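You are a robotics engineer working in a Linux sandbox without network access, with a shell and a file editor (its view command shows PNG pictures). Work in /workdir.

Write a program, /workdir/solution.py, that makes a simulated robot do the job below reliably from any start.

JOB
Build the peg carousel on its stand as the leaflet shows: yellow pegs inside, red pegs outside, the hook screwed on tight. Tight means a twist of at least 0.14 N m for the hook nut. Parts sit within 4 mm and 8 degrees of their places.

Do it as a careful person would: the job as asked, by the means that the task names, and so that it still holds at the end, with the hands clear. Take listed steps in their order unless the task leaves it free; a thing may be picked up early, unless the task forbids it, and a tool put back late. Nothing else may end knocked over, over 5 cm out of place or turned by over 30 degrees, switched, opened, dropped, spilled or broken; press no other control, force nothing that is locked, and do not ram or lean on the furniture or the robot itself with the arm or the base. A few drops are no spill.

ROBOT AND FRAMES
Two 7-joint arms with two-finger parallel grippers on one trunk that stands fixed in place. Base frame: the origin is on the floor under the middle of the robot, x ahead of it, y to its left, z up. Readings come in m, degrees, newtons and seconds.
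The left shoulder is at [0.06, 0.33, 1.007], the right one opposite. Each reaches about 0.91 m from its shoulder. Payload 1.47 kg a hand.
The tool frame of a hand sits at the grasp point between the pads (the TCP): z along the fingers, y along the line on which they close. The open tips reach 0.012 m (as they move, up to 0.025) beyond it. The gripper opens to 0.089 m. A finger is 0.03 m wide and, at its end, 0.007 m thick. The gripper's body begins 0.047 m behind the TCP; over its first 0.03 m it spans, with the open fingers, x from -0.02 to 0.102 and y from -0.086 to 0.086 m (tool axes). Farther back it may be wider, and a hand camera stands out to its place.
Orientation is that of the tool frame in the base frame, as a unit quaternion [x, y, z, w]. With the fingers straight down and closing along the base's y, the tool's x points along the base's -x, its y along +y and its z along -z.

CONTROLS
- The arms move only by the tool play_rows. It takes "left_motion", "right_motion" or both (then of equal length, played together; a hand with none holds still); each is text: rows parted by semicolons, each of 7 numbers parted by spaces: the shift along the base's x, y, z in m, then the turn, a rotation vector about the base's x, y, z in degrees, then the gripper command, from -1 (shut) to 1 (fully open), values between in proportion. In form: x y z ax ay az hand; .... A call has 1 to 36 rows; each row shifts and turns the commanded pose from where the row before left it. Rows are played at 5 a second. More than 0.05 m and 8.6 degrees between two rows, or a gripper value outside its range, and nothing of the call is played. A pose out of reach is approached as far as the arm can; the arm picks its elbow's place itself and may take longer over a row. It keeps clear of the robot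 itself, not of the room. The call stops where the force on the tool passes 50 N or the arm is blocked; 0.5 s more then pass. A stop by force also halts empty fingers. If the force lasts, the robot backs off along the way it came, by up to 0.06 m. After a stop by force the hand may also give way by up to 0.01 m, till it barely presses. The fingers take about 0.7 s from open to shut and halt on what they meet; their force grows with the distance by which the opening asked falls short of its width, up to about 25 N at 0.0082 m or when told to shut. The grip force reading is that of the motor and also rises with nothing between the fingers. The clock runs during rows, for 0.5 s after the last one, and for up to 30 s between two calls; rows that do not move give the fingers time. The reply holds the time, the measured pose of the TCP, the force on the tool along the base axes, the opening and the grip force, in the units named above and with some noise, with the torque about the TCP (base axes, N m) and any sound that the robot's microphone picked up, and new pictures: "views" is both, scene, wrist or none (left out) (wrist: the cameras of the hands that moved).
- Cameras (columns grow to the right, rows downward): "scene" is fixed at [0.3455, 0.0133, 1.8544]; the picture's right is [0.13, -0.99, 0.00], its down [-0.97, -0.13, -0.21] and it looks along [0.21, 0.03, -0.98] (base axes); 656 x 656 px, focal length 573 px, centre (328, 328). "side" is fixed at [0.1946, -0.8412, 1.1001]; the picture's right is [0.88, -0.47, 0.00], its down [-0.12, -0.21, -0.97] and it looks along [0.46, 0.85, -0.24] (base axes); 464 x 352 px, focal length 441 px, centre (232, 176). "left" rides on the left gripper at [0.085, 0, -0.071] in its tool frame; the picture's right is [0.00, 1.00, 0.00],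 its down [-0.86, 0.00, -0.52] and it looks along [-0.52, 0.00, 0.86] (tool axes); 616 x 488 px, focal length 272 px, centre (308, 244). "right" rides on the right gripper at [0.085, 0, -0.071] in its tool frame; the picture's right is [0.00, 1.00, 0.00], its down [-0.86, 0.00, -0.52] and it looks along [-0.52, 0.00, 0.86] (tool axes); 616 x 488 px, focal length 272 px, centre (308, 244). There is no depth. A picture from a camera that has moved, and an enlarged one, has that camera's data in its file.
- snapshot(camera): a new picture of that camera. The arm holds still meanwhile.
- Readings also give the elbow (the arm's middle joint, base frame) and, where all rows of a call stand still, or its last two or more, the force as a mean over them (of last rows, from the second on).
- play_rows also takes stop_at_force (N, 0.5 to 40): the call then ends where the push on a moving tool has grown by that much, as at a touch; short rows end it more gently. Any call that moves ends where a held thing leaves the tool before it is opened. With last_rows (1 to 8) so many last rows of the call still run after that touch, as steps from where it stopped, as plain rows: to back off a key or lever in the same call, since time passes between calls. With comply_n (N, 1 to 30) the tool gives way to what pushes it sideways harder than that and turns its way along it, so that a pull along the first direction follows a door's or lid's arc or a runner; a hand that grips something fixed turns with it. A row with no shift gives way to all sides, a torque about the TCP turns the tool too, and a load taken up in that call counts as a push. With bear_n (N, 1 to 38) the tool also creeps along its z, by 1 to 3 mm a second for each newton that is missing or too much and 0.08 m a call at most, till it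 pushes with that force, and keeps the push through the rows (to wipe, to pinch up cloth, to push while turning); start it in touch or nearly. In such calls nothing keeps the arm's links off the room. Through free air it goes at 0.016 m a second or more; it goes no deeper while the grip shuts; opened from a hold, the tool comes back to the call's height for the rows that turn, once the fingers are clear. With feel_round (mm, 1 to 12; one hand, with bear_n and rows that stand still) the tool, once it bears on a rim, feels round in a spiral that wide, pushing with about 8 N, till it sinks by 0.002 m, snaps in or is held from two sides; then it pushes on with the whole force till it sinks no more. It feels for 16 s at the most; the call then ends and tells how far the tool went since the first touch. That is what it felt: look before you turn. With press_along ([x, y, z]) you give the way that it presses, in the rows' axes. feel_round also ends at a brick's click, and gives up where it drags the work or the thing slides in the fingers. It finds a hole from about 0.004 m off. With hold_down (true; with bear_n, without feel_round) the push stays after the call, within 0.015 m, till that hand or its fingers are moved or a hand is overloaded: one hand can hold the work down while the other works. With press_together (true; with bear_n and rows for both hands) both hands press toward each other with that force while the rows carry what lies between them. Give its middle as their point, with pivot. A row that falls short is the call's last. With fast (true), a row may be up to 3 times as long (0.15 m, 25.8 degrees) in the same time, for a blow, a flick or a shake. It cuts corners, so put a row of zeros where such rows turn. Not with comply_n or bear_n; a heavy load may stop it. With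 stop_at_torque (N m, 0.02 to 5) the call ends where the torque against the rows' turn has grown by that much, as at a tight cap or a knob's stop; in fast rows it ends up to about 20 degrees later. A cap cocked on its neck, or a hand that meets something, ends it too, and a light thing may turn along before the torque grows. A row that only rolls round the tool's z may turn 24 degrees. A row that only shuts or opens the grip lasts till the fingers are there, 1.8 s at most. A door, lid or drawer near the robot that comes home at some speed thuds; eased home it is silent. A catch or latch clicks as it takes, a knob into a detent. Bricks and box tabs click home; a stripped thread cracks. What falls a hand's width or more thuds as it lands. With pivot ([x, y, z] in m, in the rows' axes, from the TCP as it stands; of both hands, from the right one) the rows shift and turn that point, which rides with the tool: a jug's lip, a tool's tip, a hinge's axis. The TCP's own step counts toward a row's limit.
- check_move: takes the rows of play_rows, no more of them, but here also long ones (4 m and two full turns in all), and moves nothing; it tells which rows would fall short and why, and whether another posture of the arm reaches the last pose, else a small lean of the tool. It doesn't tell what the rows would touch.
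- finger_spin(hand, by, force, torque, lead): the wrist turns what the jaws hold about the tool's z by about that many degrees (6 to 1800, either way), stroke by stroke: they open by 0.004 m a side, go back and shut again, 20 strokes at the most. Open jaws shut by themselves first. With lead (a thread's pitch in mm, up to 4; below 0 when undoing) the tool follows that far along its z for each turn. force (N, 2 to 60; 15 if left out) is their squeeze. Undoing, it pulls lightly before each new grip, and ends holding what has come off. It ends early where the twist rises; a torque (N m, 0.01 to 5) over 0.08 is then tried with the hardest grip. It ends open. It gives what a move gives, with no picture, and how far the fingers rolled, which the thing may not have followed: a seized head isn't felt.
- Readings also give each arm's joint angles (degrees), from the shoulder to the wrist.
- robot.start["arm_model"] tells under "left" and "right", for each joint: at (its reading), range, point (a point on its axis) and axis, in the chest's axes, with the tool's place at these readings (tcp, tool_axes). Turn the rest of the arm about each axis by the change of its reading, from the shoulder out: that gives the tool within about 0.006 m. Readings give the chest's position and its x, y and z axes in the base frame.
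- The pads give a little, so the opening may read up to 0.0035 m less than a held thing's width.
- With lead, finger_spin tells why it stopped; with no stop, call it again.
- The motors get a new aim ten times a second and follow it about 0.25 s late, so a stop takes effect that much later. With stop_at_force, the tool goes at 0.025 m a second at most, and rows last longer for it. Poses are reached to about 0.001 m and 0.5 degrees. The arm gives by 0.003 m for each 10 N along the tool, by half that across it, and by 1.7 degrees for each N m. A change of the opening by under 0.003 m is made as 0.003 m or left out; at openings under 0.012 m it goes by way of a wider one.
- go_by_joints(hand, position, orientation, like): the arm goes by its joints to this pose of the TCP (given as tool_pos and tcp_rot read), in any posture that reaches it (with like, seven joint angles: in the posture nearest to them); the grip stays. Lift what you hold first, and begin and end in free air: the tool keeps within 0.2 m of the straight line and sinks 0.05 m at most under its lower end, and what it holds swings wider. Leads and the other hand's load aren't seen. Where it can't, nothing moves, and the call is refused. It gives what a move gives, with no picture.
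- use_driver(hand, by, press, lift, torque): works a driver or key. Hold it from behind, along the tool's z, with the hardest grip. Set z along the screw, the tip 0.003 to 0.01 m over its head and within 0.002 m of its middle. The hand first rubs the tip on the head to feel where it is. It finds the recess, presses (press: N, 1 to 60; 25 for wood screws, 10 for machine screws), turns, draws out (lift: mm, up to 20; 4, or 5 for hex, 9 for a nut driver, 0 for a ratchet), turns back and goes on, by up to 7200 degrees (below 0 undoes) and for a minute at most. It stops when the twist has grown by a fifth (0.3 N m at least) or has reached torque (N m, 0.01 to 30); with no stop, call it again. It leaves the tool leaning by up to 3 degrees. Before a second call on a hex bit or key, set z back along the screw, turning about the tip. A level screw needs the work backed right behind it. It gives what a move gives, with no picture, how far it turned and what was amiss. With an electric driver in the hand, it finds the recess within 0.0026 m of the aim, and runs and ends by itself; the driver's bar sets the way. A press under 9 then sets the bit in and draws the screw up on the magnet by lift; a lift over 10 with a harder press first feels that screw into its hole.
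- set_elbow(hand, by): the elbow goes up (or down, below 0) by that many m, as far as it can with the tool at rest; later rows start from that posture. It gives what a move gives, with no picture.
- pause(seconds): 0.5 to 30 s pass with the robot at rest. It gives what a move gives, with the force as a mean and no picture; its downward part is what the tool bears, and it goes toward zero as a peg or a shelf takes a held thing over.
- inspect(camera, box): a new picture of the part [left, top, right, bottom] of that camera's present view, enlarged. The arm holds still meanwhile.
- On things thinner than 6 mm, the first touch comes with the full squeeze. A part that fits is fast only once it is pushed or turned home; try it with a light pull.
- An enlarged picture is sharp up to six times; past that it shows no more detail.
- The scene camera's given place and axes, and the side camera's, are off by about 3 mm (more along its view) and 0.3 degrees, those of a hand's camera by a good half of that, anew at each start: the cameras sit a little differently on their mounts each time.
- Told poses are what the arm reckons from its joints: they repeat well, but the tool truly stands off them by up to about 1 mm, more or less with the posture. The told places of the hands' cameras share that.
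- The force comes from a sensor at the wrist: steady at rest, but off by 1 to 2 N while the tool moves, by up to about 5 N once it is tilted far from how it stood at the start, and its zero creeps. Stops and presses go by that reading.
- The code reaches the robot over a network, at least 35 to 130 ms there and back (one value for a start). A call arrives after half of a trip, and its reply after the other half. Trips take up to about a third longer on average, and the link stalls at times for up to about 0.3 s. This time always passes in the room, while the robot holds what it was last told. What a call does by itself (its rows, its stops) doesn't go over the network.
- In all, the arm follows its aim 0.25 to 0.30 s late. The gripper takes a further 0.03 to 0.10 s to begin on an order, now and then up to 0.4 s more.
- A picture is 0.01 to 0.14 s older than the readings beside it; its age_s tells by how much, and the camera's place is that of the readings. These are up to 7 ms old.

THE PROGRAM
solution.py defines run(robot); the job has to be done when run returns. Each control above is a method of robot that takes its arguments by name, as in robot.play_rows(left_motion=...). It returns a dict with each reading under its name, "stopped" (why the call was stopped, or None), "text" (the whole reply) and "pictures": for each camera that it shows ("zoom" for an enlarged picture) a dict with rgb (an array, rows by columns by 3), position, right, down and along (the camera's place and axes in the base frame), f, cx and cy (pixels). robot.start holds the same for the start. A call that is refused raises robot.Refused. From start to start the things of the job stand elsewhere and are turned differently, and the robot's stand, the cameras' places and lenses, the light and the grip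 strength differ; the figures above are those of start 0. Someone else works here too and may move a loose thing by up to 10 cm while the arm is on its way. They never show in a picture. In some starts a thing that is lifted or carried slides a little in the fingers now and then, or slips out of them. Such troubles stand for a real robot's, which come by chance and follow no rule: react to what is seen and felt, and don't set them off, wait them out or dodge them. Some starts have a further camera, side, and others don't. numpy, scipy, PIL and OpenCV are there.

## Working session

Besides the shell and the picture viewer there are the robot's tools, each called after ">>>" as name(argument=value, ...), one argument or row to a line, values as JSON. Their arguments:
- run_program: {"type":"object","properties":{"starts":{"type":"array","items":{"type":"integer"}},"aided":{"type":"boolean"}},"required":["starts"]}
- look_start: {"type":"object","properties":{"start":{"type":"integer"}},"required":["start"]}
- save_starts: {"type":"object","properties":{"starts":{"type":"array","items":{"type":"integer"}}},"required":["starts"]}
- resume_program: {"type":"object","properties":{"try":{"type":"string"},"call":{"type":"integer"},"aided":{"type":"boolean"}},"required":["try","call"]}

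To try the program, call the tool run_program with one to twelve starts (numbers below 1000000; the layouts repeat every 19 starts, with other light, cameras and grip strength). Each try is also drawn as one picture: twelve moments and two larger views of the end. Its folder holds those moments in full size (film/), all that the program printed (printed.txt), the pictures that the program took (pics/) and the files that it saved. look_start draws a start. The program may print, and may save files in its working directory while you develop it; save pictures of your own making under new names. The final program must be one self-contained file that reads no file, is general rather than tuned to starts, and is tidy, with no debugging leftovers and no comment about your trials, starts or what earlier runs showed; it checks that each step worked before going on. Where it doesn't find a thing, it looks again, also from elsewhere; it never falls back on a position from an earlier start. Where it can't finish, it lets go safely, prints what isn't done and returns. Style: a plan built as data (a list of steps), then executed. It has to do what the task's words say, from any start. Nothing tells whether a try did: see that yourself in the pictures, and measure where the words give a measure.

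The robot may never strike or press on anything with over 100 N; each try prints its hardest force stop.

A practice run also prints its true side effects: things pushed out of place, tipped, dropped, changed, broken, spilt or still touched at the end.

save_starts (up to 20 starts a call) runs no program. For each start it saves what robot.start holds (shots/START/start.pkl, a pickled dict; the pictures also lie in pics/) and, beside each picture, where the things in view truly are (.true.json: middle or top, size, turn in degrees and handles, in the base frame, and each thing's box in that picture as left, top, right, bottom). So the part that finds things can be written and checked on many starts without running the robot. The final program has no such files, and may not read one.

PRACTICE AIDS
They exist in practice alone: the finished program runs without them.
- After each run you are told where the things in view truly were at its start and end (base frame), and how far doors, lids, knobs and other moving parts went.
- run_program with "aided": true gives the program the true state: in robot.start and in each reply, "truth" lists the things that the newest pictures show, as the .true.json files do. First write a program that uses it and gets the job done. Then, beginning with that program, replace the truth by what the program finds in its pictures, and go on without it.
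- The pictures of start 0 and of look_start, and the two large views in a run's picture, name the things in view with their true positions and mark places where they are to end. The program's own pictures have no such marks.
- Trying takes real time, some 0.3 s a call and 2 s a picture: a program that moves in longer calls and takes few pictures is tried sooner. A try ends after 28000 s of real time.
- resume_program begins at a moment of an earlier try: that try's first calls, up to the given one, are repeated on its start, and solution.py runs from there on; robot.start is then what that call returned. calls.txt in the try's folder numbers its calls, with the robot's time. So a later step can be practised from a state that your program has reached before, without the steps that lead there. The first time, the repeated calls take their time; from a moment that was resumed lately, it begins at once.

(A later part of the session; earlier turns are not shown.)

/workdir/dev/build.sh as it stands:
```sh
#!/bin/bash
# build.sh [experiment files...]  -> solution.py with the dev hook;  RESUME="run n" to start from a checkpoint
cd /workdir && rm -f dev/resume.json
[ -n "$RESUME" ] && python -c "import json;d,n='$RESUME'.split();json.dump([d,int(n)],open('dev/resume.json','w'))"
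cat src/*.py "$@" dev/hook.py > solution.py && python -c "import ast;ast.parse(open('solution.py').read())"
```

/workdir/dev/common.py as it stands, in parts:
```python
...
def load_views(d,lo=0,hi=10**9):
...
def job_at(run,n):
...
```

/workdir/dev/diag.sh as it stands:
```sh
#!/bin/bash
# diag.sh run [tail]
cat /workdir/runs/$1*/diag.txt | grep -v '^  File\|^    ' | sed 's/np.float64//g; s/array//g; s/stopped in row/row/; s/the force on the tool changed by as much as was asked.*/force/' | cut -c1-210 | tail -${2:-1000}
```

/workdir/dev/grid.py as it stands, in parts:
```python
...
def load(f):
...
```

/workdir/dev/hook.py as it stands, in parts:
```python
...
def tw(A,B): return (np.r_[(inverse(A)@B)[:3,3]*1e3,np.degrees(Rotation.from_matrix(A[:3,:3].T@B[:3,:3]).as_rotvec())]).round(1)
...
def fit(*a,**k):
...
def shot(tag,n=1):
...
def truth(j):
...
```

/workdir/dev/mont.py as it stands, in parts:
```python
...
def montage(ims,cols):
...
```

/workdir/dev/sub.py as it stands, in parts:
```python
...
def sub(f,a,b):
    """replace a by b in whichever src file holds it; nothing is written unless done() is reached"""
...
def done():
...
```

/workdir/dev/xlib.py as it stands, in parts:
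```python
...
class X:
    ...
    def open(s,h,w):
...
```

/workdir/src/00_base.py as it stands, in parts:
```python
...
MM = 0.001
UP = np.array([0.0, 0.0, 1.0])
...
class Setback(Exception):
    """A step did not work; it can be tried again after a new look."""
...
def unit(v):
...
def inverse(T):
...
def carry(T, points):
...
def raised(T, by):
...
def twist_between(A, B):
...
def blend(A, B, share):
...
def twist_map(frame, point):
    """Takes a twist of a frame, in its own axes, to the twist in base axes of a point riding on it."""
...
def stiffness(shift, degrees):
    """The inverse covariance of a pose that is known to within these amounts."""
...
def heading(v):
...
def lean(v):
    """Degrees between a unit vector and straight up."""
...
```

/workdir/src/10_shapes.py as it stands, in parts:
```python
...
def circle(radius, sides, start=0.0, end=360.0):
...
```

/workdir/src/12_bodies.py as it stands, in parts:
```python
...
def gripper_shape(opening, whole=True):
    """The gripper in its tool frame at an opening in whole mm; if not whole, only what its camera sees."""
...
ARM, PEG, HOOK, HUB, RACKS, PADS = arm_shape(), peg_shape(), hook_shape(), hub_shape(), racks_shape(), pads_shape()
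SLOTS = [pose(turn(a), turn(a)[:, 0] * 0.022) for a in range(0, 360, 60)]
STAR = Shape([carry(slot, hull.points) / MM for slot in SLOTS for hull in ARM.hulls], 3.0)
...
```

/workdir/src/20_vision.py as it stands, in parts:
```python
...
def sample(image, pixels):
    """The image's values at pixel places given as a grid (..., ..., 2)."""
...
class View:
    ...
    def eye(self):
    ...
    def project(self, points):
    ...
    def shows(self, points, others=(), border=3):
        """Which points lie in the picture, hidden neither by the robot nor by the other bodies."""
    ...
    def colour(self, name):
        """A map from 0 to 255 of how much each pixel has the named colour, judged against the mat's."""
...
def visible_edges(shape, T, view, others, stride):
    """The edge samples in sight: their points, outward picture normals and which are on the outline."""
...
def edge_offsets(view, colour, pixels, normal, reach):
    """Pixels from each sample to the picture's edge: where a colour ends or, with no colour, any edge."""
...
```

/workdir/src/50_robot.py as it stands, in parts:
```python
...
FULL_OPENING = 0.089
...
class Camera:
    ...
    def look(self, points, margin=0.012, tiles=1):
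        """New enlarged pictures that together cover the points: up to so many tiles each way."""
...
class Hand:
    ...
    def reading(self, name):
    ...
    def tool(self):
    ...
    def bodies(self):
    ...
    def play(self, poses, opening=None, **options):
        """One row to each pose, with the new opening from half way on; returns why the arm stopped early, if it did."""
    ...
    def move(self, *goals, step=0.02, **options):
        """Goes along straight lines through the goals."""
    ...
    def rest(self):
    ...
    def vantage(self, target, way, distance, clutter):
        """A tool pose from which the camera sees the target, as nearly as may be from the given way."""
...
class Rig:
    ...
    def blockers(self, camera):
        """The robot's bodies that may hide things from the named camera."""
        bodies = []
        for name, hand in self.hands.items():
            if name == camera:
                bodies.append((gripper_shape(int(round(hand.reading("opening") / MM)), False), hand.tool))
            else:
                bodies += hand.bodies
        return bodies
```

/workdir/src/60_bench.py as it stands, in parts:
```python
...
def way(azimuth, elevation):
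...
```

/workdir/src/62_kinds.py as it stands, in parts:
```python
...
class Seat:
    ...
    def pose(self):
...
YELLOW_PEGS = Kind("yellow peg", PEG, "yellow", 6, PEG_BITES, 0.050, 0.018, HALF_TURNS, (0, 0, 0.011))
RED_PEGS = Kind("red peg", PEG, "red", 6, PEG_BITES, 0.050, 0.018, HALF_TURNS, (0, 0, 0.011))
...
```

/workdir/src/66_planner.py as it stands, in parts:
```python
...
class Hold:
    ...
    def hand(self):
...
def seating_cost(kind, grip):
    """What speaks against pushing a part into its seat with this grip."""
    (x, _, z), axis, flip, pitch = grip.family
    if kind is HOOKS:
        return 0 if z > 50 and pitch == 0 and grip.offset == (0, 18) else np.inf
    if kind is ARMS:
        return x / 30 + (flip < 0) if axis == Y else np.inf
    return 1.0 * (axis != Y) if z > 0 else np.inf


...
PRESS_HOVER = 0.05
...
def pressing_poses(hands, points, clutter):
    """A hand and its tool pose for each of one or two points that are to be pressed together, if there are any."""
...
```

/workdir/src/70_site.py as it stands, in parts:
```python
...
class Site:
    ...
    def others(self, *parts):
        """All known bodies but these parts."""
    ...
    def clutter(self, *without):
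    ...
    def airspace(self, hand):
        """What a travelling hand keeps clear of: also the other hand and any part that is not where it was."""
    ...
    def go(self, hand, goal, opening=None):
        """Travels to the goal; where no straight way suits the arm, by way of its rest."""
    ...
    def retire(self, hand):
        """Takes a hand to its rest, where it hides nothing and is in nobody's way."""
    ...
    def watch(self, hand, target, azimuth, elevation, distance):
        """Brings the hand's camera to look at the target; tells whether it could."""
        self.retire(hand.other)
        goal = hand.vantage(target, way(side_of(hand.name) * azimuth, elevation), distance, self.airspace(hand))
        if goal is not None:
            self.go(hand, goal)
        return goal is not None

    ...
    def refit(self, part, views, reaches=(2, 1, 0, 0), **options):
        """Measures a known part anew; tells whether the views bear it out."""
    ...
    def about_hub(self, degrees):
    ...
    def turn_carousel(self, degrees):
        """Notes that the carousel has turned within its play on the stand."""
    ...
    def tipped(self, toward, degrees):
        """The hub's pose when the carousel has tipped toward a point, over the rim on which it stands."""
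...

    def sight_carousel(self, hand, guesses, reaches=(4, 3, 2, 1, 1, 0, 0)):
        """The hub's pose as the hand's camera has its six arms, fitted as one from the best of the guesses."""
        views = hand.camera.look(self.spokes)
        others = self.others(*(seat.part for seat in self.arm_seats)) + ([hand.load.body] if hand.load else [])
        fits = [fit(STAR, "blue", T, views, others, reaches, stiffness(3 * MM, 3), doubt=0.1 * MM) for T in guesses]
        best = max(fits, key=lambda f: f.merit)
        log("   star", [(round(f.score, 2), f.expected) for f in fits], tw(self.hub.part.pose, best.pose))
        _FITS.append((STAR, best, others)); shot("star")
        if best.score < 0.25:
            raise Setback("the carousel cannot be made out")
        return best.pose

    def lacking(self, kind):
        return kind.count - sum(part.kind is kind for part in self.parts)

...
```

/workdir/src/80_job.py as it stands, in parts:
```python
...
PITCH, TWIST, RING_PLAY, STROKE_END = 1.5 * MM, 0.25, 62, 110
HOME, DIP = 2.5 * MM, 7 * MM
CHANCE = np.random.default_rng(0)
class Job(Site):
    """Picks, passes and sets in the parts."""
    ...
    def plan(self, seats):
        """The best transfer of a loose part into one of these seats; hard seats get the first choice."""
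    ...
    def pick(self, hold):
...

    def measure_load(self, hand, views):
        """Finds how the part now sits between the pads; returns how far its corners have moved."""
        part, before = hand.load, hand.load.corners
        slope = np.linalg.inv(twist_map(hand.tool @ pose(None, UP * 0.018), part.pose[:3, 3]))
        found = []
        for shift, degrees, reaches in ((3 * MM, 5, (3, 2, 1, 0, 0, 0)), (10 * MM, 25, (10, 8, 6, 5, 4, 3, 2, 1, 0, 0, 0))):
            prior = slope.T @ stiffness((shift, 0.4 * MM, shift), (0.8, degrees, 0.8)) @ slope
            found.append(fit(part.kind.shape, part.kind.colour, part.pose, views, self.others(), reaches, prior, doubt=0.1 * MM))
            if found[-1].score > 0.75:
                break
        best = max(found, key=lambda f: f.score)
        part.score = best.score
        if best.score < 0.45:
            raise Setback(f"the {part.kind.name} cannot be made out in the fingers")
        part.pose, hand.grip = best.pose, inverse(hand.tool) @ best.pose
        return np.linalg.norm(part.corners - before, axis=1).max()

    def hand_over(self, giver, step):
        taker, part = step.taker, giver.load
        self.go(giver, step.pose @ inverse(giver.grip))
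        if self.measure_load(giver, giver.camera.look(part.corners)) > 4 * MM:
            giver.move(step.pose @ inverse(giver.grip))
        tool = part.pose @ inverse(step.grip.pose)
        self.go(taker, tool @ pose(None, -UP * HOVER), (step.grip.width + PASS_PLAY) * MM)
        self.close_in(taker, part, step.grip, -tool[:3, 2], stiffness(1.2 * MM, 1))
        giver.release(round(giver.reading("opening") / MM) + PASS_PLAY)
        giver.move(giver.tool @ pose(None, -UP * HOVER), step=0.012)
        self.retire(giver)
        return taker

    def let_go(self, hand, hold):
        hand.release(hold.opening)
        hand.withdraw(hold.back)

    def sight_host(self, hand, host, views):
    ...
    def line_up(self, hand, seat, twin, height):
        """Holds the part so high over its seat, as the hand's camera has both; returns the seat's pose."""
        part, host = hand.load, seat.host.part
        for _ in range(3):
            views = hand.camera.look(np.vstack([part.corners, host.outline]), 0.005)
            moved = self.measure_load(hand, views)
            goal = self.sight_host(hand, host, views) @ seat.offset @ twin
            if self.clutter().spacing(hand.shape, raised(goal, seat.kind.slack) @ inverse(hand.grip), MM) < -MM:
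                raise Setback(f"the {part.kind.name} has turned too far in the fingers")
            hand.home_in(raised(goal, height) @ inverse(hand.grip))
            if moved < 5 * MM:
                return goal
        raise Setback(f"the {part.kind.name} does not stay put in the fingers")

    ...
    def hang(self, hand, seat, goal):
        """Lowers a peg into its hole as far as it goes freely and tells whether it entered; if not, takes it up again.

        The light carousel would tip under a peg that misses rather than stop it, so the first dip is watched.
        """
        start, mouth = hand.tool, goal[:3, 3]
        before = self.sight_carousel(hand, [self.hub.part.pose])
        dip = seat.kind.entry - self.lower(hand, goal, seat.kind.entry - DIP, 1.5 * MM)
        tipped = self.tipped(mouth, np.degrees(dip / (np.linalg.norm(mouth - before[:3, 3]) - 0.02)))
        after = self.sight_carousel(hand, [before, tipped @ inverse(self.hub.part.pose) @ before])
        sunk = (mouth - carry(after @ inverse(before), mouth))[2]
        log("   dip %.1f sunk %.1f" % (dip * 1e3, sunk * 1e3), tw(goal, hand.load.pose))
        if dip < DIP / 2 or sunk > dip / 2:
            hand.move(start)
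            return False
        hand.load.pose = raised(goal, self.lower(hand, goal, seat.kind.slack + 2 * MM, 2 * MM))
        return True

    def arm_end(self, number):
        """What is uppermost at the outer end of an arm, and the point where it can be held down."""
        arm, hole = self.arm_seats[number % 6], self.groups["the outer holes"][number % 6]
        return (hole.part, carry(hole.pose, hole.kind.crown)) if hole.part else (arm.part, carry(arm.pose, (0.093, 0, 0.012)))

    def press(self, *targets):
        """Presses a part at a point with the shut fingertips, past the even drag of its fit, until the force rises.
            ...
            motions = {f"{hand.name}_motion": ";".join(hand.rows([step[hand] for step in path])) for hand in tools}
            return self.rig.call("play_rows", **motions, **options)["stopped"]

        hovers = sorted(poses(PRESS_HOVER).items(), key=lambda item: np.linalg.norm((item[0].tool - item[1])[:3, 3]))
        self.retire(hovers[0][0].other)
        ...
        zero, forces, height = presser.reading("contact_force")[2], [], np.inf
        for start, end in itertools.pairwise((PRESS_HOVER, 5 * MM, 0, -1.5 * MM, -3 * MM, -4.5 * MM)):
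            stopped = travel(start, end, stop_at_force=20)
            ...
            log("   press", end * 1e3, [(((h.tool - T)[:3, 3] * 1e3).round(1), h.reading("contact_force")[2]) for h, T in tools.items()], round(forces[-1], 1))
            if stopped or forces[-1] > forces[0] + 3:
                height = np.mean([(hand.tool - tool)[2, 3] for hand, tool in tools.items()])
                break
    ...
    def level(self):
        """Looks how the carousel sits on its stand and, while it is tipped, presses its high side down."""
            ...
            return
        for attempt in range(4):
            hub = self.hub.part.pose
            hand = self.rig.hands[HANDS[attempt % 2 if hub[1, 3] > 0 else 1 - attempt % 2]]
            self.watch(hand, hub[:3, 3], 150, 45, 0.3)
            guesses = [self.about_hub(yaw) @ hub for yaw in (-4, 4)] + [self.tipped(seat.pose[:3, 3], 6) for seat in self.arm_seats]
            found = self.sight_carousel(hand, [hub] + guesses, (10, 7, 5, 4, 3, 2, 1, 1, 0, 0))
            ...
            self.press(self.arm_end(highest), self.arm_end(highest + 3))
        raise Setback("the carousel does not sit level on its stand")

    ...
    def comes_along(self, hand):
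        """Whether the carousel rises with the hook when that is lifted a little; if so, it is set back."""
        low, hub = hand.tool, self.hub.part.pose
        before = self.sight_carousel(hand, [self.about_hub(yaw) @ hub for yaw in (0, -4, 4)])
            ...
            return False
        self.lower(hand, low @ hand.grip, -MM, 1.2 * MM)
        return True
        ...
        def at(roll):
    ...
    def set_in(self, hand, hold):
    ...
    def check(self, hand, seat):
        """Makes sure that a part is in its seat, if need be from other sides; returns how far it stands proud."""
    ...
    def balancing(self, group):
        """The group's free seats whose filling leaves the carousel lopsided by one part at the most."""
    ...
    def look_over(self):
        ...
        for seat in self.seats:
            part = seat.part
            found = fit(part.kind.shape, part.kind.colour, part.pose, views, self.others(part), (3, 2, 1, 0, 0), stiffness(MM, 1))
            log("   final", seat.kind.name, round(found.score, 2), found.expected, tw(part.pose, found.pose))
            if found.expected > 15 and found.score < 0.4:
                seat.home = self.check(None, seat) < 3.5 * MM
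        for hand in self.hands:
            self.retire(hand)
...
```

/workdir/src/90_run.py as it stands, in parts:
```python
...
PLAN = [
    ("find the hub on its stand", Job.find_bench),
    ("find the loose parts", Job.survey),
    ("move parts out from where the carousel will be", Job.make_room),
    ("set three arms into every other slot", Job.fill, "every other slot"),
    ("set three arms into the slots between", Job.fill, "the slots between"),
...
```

View /workdir/dev/m1.png

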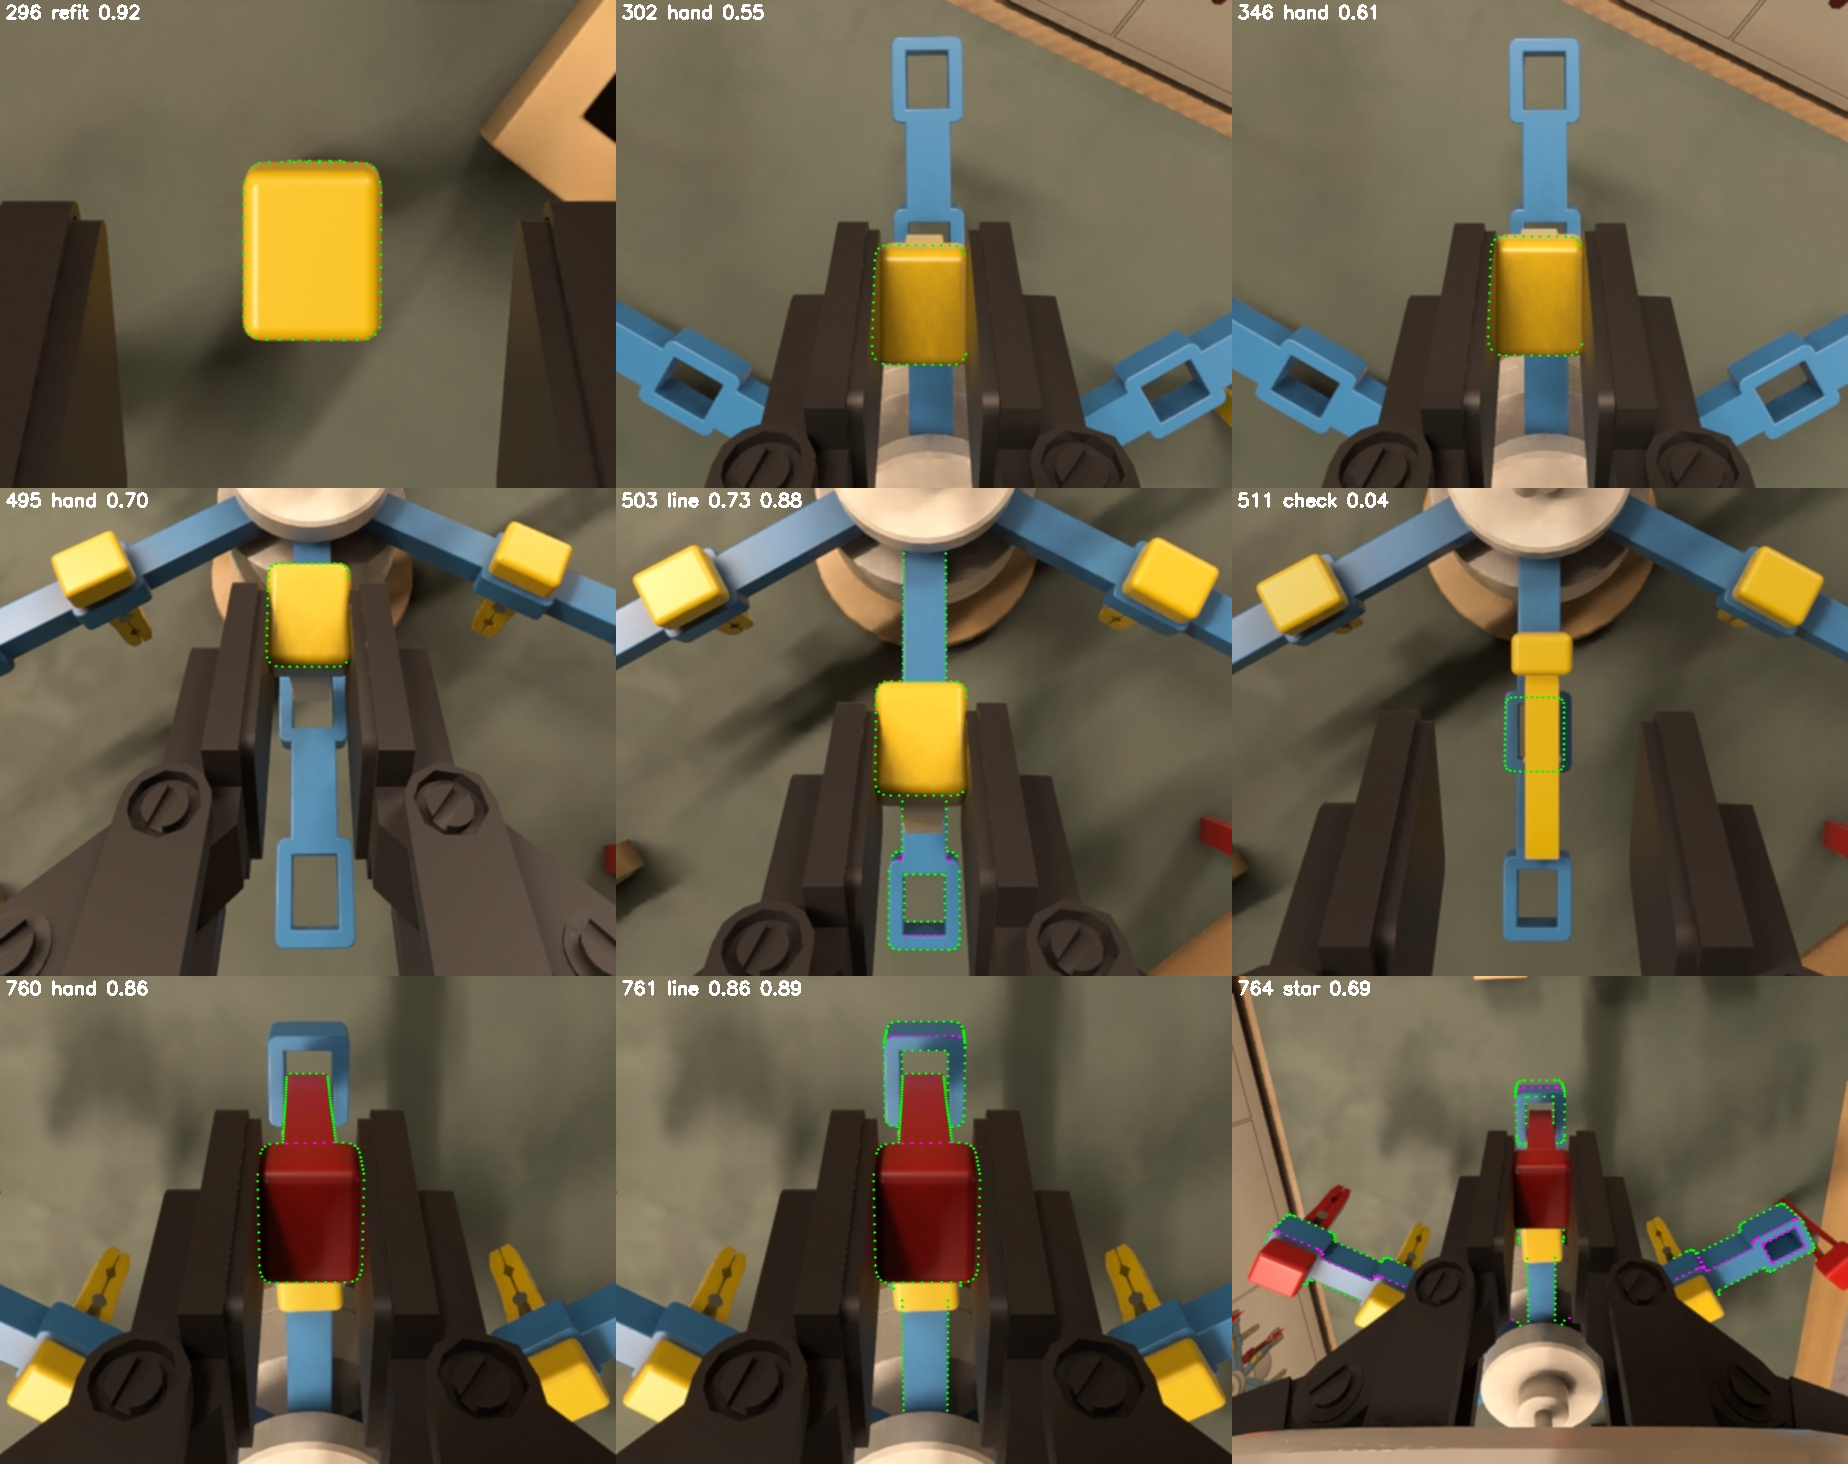

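```bash
cd /workdir && dev/diag.sh 031 | awk -F'[][ ]' '$2>=753 && $2<=783' | cut -c1-170; cat > /tmp/v.py <<'E'
exec(open('/workdir/dev/common.py').read())
rig,V=load_views('/workdir/runs/031_start0',760,773)
V=[v for v in V if v.cam=='right']
print([(v.n,round(v.zoom,2)) for v in V])
ims=[]
for v in V:
    if v.n in (762,764,770,772):
        im=v.rgb[...,::-1].copy();ims.append(im)
        ims.append(cv2.resize(im[80:80+163,205:205+205],(616,488),interpolation=cv2.INTER_CUBIC))
cv2.imwrite('/workdir/dev/m1.png',montage(ims[:4],2))
E
python /tmp/v.py
```

```text
[755 1494]    refit red peg 0.93 68 [ 0.2  0.  -0.4 -0.4 -0.1 -1.7]
[758 1498]    seized 16.0 [-0.1 -0.3  0. ] 25.4
[761 1505]    in hand 0.86 [ 0.3 -0.2  0.8  1.2  0.1  0.3]
[761 1505]    host [0.89] 138 [-1.3  0.1  1.1 -0.  -0.5  0.1]
[762 1506]    lined up 0.89 [ 1.4 -0.3  1.9  0.   0.5  0.1] left [ 1.6  0.1 56.8 -0.2 -0.2 -0.1]
[763 1506]    star [(0.64, 235)] [-0.6 -1.6 -0.1 -0.3  0.3  1. ]
[764 1509]    lowered, left 43.1 [0.2 0.1 0.1] [ 0.02 -0.01  0.  ]
[765 1509]    star [(0.67, 236), (0.69, 249)] [-0.7 -1.5  2.3  2.1 -2.   1.1]
[765 1509]    dip 6.9 sunk 4.4 [ 0.9 -0.3 43.1  0.2  0.4 -0.1]
[767 1511]    TRUE False ('tilt 0.0 z -0.0 n6', 'gap', [(-0.5), (-0.5), (-0.5), (-0.5), (-0.5), (-0.5), (-0.5), (53.5)])
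[768 1511]    in hand 0.93 [-0.6  0.   0.4  0.1  0.2  0.1]
[768 1511]    host [0.92] 137 [-1.3  0.1  0.9 -0.1 -0.6 -0. ]
[770 1513]    lined up 0.92 [ 1.4 -0.1  2.   0.1  0.6 -0. ] left [ 0.8  0.9 56.2  0.6  0.5  0.2]
[771 1513]    star [(0.61, 230)] [-0.5 -1.8 -0.3 -0.8  0.2  1.1]
[772 1516]    lowered, left 43.2 [-0.2  0.   0.8] [ 0.06 -0.08  0.02]
[773 1516]    star [(0.64, 246), (0.68, 252)] [-0.7 -1.6  2.3  2.1 -1.9  1.2]
[773 1516]    dip 6.8 sunk 5.0 [ 0.6 -0.3 43.2 -0.4 -0.1  0.3]
[775 1517]    TRUE False ('tilt 0.0 z -0.0 n6', 'gap', [(-0.5), (-0.5), (-0.5), (-0.5), (-0.5), (-0.5), (-0.5), (54.5)])
[776 1517]    in hand 0.84 [ 0.6  0.1 -0.7 -0.3 -0.2 -0. ]
[776 1517]    host [0.86] 139 [-1.3 -0.1  1.  -0.1 -0.6 -0. ]
[778 1520]    lined up 0.86 [ 1.4  0.1  2.   0.1  0.6 -0. ] left [ 0.9 -0.4 57.5 -0.   0.2 -0.2]
[779 1520]    star [(0.65, 231)] [-0.5 -1.3 -0.6 -0.7  0.1  1.1]
[780 1522]    lowered, left 43.5 [-0.3  0.1  0.3] [ 0.03 -0.06  0.  ]
[781 1522]    star [(0.63, 241), (0.69, 254)] [-0.6 -1.7  2.1  1.9 -2.   1.1]
[781 1522]    dip 6.5 sunk 4.3 [ 1.1  0.1 43.5  0.   0.  -0.1]
[783 1524]    TRUE False ('tilt 0.0 z -0.0 n6', 'gap', [(-0.5), (-0.5), (-0.5), (-0.5), (-0.5), (-0.5), (-0.5), (54.5)])
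[783 1524] SETBACK in set_in : the red peg does not go into its place
[783 1524] put away
[(760, 2.73), (762, 1.66), (764, 1.55), (767, 2.71), (770, 1.66), (772, 1.56)]
```

View /workdir/dev/m1.png

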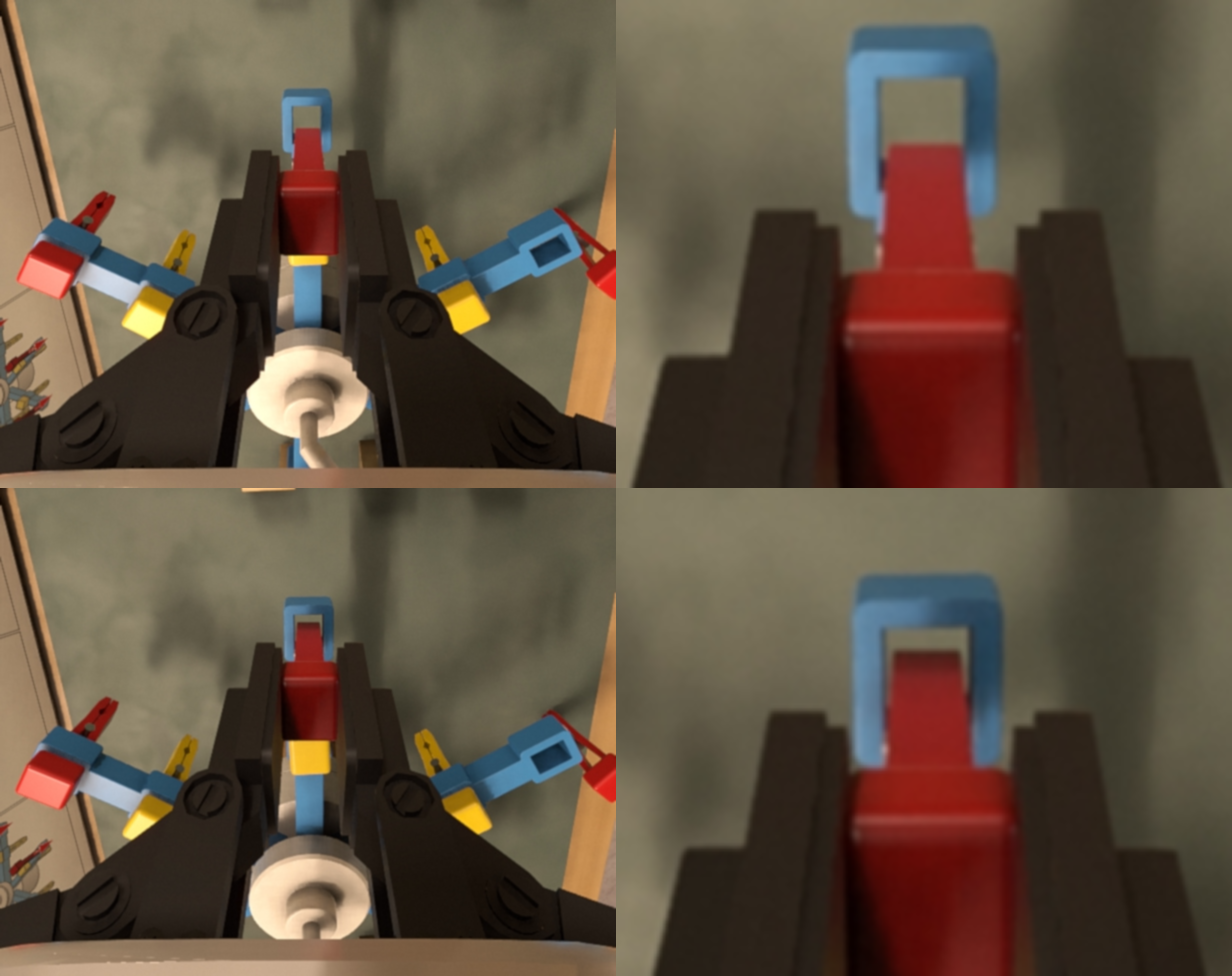

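```bash
cd /workdir && cat > /tmp/v.py <<'E'
exec(open('/workdir/dev/common.py').read())
log=lambda *a:None
for a,b in ((762,764),(770,772),(737,738)):
  j=job_at('031',a);rig,V=load_views('/workdir/runs/031_start0',a-2,b+1)
  V=[v for v in V if v.cam=='right' and v.zoom<2.2]
  for v in V: v.mount=j.rig.hands['right'].camera.mount
  print([v.n for v in V])
  for v in V[-2:]:
    out=[]
    for s in j.seats[6:]:
        if s.part:
            f=fit(s.kind.shape,s.kind.colour,s.part.pose,[v],j.others(s.part),(4,3,2,1,0,0,0),stiffness(3*MM,1),doubt=.1*MM)
            if f.score>.5 and f.expected>40: out.append((s.kind.name[:3],round(heading((s.pose-j.bench.hub)[:3,3])),((f.pose-s.part.pose)[:3,3]*1e3).round(1).tolist(),round(f.score,2)))
    print(v.n,*out,sep='\n   ')
    hub=j.hub.part.pose;others=j.others(*(s.part for s in j.arm_seats))
    for T in (hub,j.tipped(j.bench.hub[:3,3]+(0,-.1,0),3.9)):
        f=fit(STAR,'blue',T,[v],others,(4,3,2,1,1,0,0,0,0),stiffness(3*MM,3),doubt=.1*MM);print('   star',round(f.score,2),f.expected,(twist_between(hub,f.pose)*[1e3,1e3,1e3,57,57,57]).round(1))
E
python /tmp/v.py
```

```text
[762, 764]
762
   ('yel', -152, [1.7, -0.9, 1.6], 0.87)
   ('yel', -33, [-0.5, 1.3, 1.5], 0.82)
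   ('red', -33, [0.3, 0.9, 2.3], 0.93)
   star 0.49 305 [ 0.2 -1.5  0.4  0.   0.2  1.1]
   star 0.58 300 [ 0.2 -1.9  2.4  3.  -0.9  1.2]
764
   ('yel', -152, [1.3, -0.5, 1.5], 0.87)
   ('yel', -92, [0.1, 2.1, 1.7], 0.51)
   ('yel', -33, [-0.9, 1.5, 1.8], 0.84)
   ('red', -33, [0.1, 1.3, 2.4], 0.93)
   star 0.52 297 [ 0.  -1.3  0.5 -0.   0.2  1.1]
   star 0.56 303 [ 0.  -1.6  2.5  3.  -0.9  1.1]
[770, 772]
770
   ('yel', -152, [1.8, -0.8, 2.1], 0.89)
   ('yel', -33, [-0.4, 1.4, 2.1], 0.84)
   ('red', -33, [0.9, 1.4, 2.2], 0.93)
   star 0.52 279 [ 0.4 -1.7 -0.  -0.6 -0.2  1.1]
   star 0.6 283 [ 0.4 -2.   3.1  3.  -1.   1.2]
772
   ('yel', -152, [1.3, -0.2, 1.2], 0.87)
   ('yel', -92, [0.2, 2.0, 1.6], 0.51)
   ('yel', -33, [-0.8, 1.4, 1.8], 0.83)
   ('red', -33, [0.3, 1.3, 2.3], 0.94)
   star 0.49 296 [ 0.1 -1.4  0.5 -0.1  0.2  1.1]
   star 0.54 308 [ 0.1 -1.6  2.7  3.1 -0.9  1.2]
[736, 738]
736
   ('yel', -34, [-1.0, 1.5, 2.1], 0.85)
   ('red', 26, [-2.3, 0.4, 1.8], 0.93)
   star 0.43 290 [ 0.2 -1.2  1.6 -0.1  0.7  1.6]
   star 0.61 294 [ 0.5 -1.6  1.9  1.6  1.5  1.8]
738
   ('yel', -34, [-1.2, 1.5, 2.1], 0.86)
   ('red', 26, [-2.5, 0.3, 2.1], 0.93)
   star 0.47 261 [ 0.3 -1.7 -0.8 -0.3 -0.7  1.8]
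   star 0.62 262 [ 0.3 -1.8  2.3  1.6  1.8  1.9]
```

```bash
cd /workdir && cat > /tmp/v.py <<'E'
exec(open('/workdir/dev/common.py').read())
ims=[]
for n in (302,346,391,656,468,734):
  j=job_at('031',n);rig,V=load_views('/workdir/runs/031_start0',n,n)
  v=V[0];h=j.rig.hands[v.cam];v.mount=h.camera.mount
  kind=YELLOW_PEGS if n<640 else RED_PEGS
  pitch=15 if n==468 else 30
  best=None
  for g in kind.grips:
    if g.family[0]==(0,0,5.5) and g.family[1]==Y and g.family[3]==pitch and g.family[2]==1 and g.offset[0]==0:
        f=fit(PEG,kind.colour,h.tool@g.pose,[v],(),(3,2,1,0,0,0),stiffness(3*MM,.05),doubt=.1*MM)
        if not best or f.score>best.score: best=f
  s=best.sightings[0]
  w,nn,o=visible_edges(PEG,s.pose,v,(),1);px,d=v.project(w);scale=v.f/np.median(d);span=max(3,.6*MM*scale)
  off=edge_offsets(v,None,px,nn,span);close=abs(off)<max(1.2,.35*MM*scale);col=sample(v.colour(kind.colour),(px-.7*span*nn)[None])[0]>100
  im=v.rgb[...,::-1].copy()
  for p,a,b,c in zip(px,close,col,o):
    if c: cv2.circle(im,tuple(((p-.5)*16).astype(int)),14,(0,255,0) if a and b else (255,0,0) if a else (255,255,255) if b else (255,0,255),-1,cv2.LINE_AA,4)
  c=px.mean(0).astype(int);im=im[max(0,c[1]-100):c[1]+100,c[0]-100:c[0]+100]
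  ims.append(cv2.resize(im,(600,600),interpolation=cv2.INTER_CUBIC));print(n,round(best.score,2),o.sum(),scale)
cv2.imwrite('/workdir/dev/m1.png',np.vstack([np.hstack(ims[:3]),np.hstack(ims[3:])]))
E
python /tmp/v.py
```

```text
302 0.55 39 5761.588288057582
346 0.51 39 5729.721058613379
391 0.58 52 5704.00086567377
656 0.66 42 5942.993439774354
468 0.69 96 5103.9172953321895
734 0.69 40 5908.031490457114
```

View /workdir/dev/m1.png

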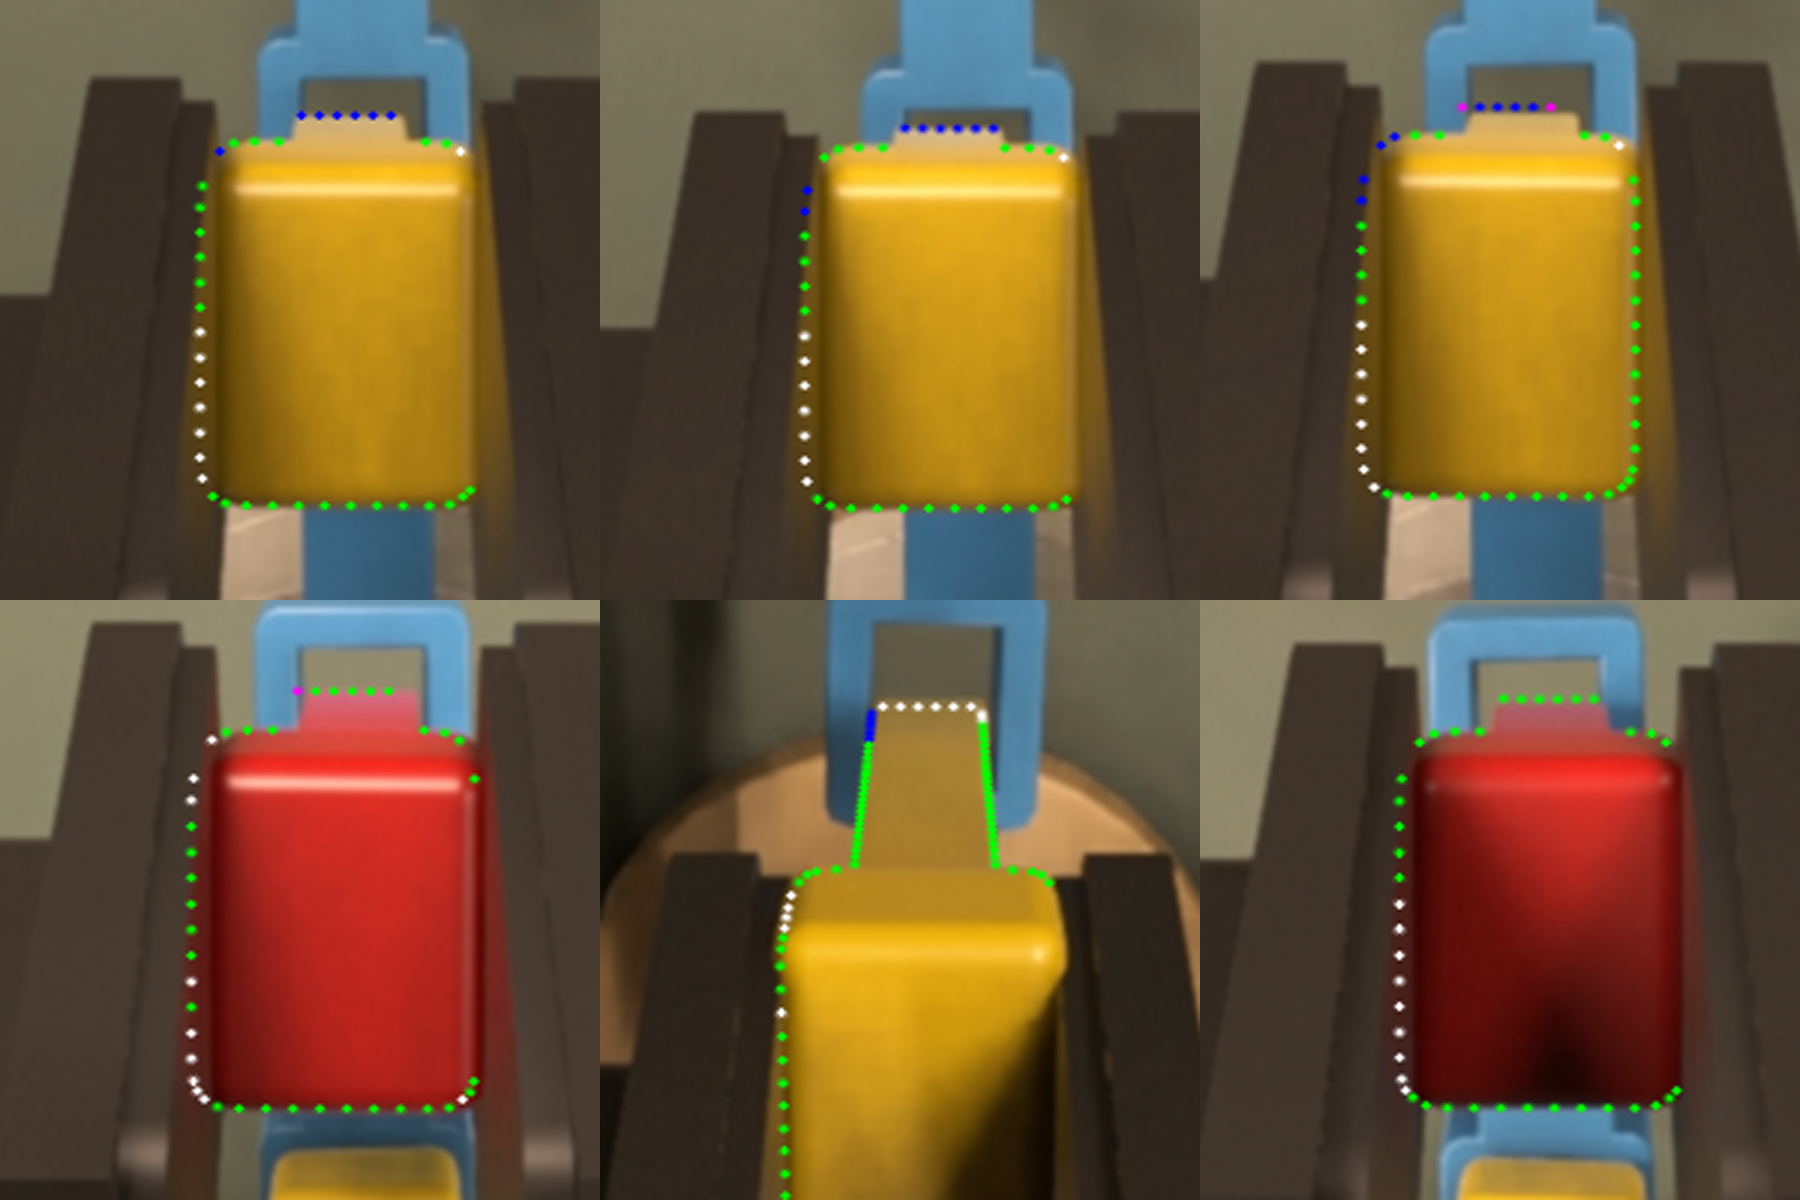

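```bash
cd /workdir && cat > /tmp/e2.py <<'E'
exec(open('dev/sub.py').read())
sub('50','''                bodies.append((gripper_shape(int(round(hand.reading("opening") / MM)), False), hand.tool))''',
'''                mirrored = 2 * bool(hand.load)  # the pads reflect what they hold, which blurs its edges there
                bodies.append((gripper_shape(int(round(hand.reading("opening") / MM)) - mirrored, False), hand.tool))''')
s=open('src/70_site.py').read()
a=s.index('    def sight_carousel(');b=s.index('    def lacking(')
sub('70',s[a:b],'''    def sight_carousel(self, hand):
        """The hub's pose as the hand's camera has its six arms, fitted as one, if it makes them out."""
        views, hub = hand.camera.look(self.spokes), self.hub.part.pose
        others = self.others(*(seat.part for seat in self.arm_seats))
        guesses = [self.about_hub(yaw) @ hub for yaw in (0, -4, 4)] + [self.tipped(seat.pose[:3, 3], 6) for seat in self.arm_seats]
        fits = [fit(STAR, "blue", T, views, others, (10, 7, 5, 4, 3, 2, 1, 1, 0, 0), stiffness(3 * MM, 3), doubt=0.1 * MM) for T in guesses]
        best = max(fits, key=lambda f: f.merit)
        log("   star", [round(f.score, 2) for f in fits], best.expected, tw(self.hub.part.pose, best.pose))
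        _FITS.append((STAR, best, others)); shot("star")
        return best.pose if best.score > 0.25 and best.expected > 300 else None

    def glance(self, hand):
        """A picture of the carousel past the hand's load."""
        view = hand.camera.look(self.spokes)[0]
        view.blockers.append(hand.load.body)
        return view

    def moved_share(self, before, after, moved):
        """How much of the way to another pose of its hub the carousel has gone between two glances."""
        hub, seated = self.hub.part.pose, [seat.part for seat in self.seats if seat.part]
        points = np.vstack([visible_edges(*part.body, before, self.others(part), 2)[0] for part in seated])
        points = (points[:, None] + np.vstack([np.eye(3), -np.eye(3)]) * MM).reshape(-1, 3)
        shares = np.linspace(0, 1, 5)
        places = [carry(blend(hub, moved, share) @ inverse(hub), points) for share in shares]
        seen = after.shows(places[0]) & after.shows(places[-1])
        if seen.sum() < 100:
            raise Setback("the carousel is out of sight")

        def colours(view, at):
            return sample(cv2.GaussianBlur(view.rgb, (0, 0), 1.5), view.project(at[seen])[0][None])

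        unlike = [abs(colours(after, at) - colours(before, points)).mean() for at in places]
        log("   unlike", np.round(unlike, 1), seen.sum())
        return shares[np.argmin(unlike)]

''')
s=open('src/80_job.py').read()
a=s.index('    def measure_load(');b=s.index('    def hand_over(')
sub('80',s[a:b],'''    def measure_load(self, hand, views):
        """Finds how the part now sits between the pads; returns how far its corners have moved.

        Where only its gripped end is in sight, a turn cannot be told, and the part is taken not to have turned.
        """
        part, before, pads = hand.load, hand.load.corners, hand.tool @ pose(None, UP * 0.018)
        slope = np.linalg.inv(twist_map(pads, part.pose[:3, 3]))
        far = sum((np.linalg.norm(visible_edges(*part.body, view, (), 1)[0] - pads[:3, 3], axis=1) > 0.025).sum() for view in views)
        best = None
        for shift, degrees, reaches in ((3 * MM, 5, (3, 2, 1, 0, 0, 0)), (10 * MM, 25, (10, 8, 6, 5, 4, 3, 2, 1, 0, 0, 0))):
            prior = slope.T @ stiffness((shift, 0.4 * MM, shift), (0.8, degrees, 0.8) if far > 25 else 0.05) @ slope
            found = fit(part.kind.shape, part.kind.colour, part.pose, views, self.others(), reaches, prior, doubt=0.1 * MM)
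            best = found if not best or found.score > best.score + 0.1 else best
            if best.score > 0.7:
                break
        part.score = best.score
        _FITS.append((part.kind.shape, best, ())); log("   far", far, best.expected)
        if best.score < 0.35:
            raise Setback(f"the {part.kind.name} cannot be made out in the fingers")
        part.pose, hand.grip = best.pose, inverse(hand.tool) @ best.pose
        return np.linalg.norm(part.corners - before, axis=1).max()

    def measure_from_aside(self, hand):
        """Has the other hand's camera look how the part sits in the fingers."""
        other, part, across = hand.other, hand.load, hand.tool[:3, 1]
        side = across * np.sign(across @ (other.rest[:3, 3] - part.middle))
        goal = other.vantage(part.middle, unit(side + 0.7 * UP), 0.24, self.airspace(other))
        if goal is not None:
            self.go(other, goal, FULL_OPENING)
            with suppress(Setback):
                self.measure_load(hand, other.camera.look(part.corners, 0.02))
            self.retire(other)

''')
a=s.index('        start, mouth = hand.tool, goal[:3, 3]');b=s.index('    def arm_end(')
sub('80',s[a:b],'''        start, mouth, before = hand.tool, goal[:3, 3], self.glance(hand)
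        lever = np.linalg.norm(mouth - self.hub.part.pose[:3, 3]) - 0.02
        for upper, lower in itertools.pairwise((seat.kind.entry, seat.kind.entry - DIP, seat.kind.slack + 2 * MM)):
            left, after = self.lower(hand, goal, lower, 2 * MM), self.glance(hand)
            tipped = self.tipped(mouth, np.degrees((upper - left) / lever))
            if left > lower + 0.6 * DIP or self.moved_share(before, after, tipped) > 0.3:
                hand.move(start, step=0.012)
                return False
            before = after
        hand.load.pose = raised(goal, left)
        return True

''')
sub('80','''so the first dip is watched.''','''so it is watched on the way.''')
sub('80','HOME, DIP = 2.5 * MM, 7 * MM','HOME, DIP = 2.5 * MM, 8 * MM')
sub('80','''(PRESS_HOVER, 5 * MM, 0, -1.5 * MM, -3 * MM, -4.5 * MM)''','''(PRESS_HOVER, 5 * MM, *np.arange(-1, -12, -2) * MM)''')
sub('80','''forces[-1] > forces[0] + 3''','''forces[-1] > forces[0] + 2.5''')
a=s.index('        for attempt in range(4):\n            hub = self.hub.part.pose');b=s.index('        raise Setback("the carousel does not sit level')
sub('80',s[a:b],'''        for azimuth, hand in itertools.product((150, 110, 180), self.hands):
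            hub = self.hub.part.pose
            found = self.sight_carousel(hand) if self.watch(hand, hub[:3, 3], azimuth, 45, 0.3) else None
            if found is not None:
                self.turn_carousel(heading(found[:3, 0] @ hub[:3, :3]))
                if lean(found[:3, 2]) < 2:
                    return
                highest = np.argmax([(found @ slot)[2, 3] for slot in SLOTS])
                self.press(self.arm_end(highest), self.arm_end(highest + 3))
''')
a=s.index('        low, hub = hand.tool, self.hub.part.pose');b=s.index('        self.lower(hand, low @ hand.grip')
sub('80',s[a:b],'''        low, before = hand.tool, self.glance(hand)
        for _ in range(4):
            if (hand.tool - low)[2, 3] < 3 * MM:
                hand.play([raised(hand.tool, d * MM) for d in (1, 2, 3)])
        if self.moved_share(before, self.glance(hand), raised(self.hub.part.pose, (hand.tool - low)[2, 3])) < 0.3:
            return False
''')
sub('80','''        for _ in range(3):
            goal = self.line_up(hand, seat, twin, height)
''','''        for attempt in range(4):
            if attempt == 1:
                self.measure_from_aside(hand)
            goal = self.line_up(hand, seat, twin, height)
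''')
sub('80','''            part = seat.part
            found = fit(part.kind.shape, part.kind.colour, part.pose, views, self.others(part), (3, 2, 1, 0, 0), stiffness(MM, 1))
            log("   final", seat.kind.name, round(found.score, 2), found.expected, tw(part.pose, found.pose))
            if found.expected > 15 and found.score < 0.4:
                seat.home = self.check(None, seat) < 3.5 * MM
''','''            seat.part.pose = pose(seat.part.pose[:3, :3], seat.pose[:3, 3])
            if not self.refit(seat.part, views, (5, 4, 3, 2, 1, 0, 0, 0), prior=stiffness(MM, (0.3, 0.3, 2))):
                seat.home = self.check(None, seat) < 3.5 * MM
''')
sub('70','''            self.go(hand, goal)
        return goal''','''            self.go(hand, goal, FULL_OPENING)
        return goal''')
sub('66','''    return 1.0 * (axis != Y) if z > 0 else np.inf
''','''    return 1.0 * (axis != Y) + 0.5 * (20 < pitch < 70) if z > 0 else np.inf
''')
done()
E
python /tmp/e2.py && cat > dev/x13.py <<'E'
# deliberate misses and a deliberate tilt
_hang=Job.hang;_N=[0]
def _h(s,hand,seat,goal):
    _N[0]+=1
    if _N[0] in (1,3,5,7):
        goal=goal@pose(None,(0,.0055 if _N[0]!=3 else -.004,0)) if _N[0]!=5 else goal@pose(None,(.010,0,0))
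        hand.move(raised(goal,.057)@inverse(hand.grip));log('DELIBERATE')
    return _hang(s,hand,seat,goal)
Job.hang=_h
def tilt(s):
    for k,deep in ((1,.014),(3,.008)):
        (part,point)=s.arm_end(k);(hand,tool),=pressing_poses(s.hands,[point],s.clutter(part)).items()
        s.retire(hand.other);s.go(hand,raised(tool,.04),0.0);hand.move(raised(tool,-deep),step=.003,stop_at_force=6);log('TILT',(hand.tool-tool)[2,3],truth(s));hand.move(raised(tool,.04));log('TILT',truth(s))
        s.level();log('LEVEL',truth(s))
def some(s):
    for g in ('the inner holes','the outer holes'):
        for _ in range(2):
            t=s.plan(s.balancing(g));s.set_in(s.pick(t.pick),t.place)
Job.tilt=tilt;Job.some=some
PLAN[:]=[('tilt',Job.tilt),('some',Job.some)]
SETBACKS_IN_ALL=1
E
RESUME="023_start0 282" dev/build.sh dev/x13.py && echo ok
```

```text
edited ['50_robot.py', '70_site.py', '80_job.py', '66_planner.py']
ok
```

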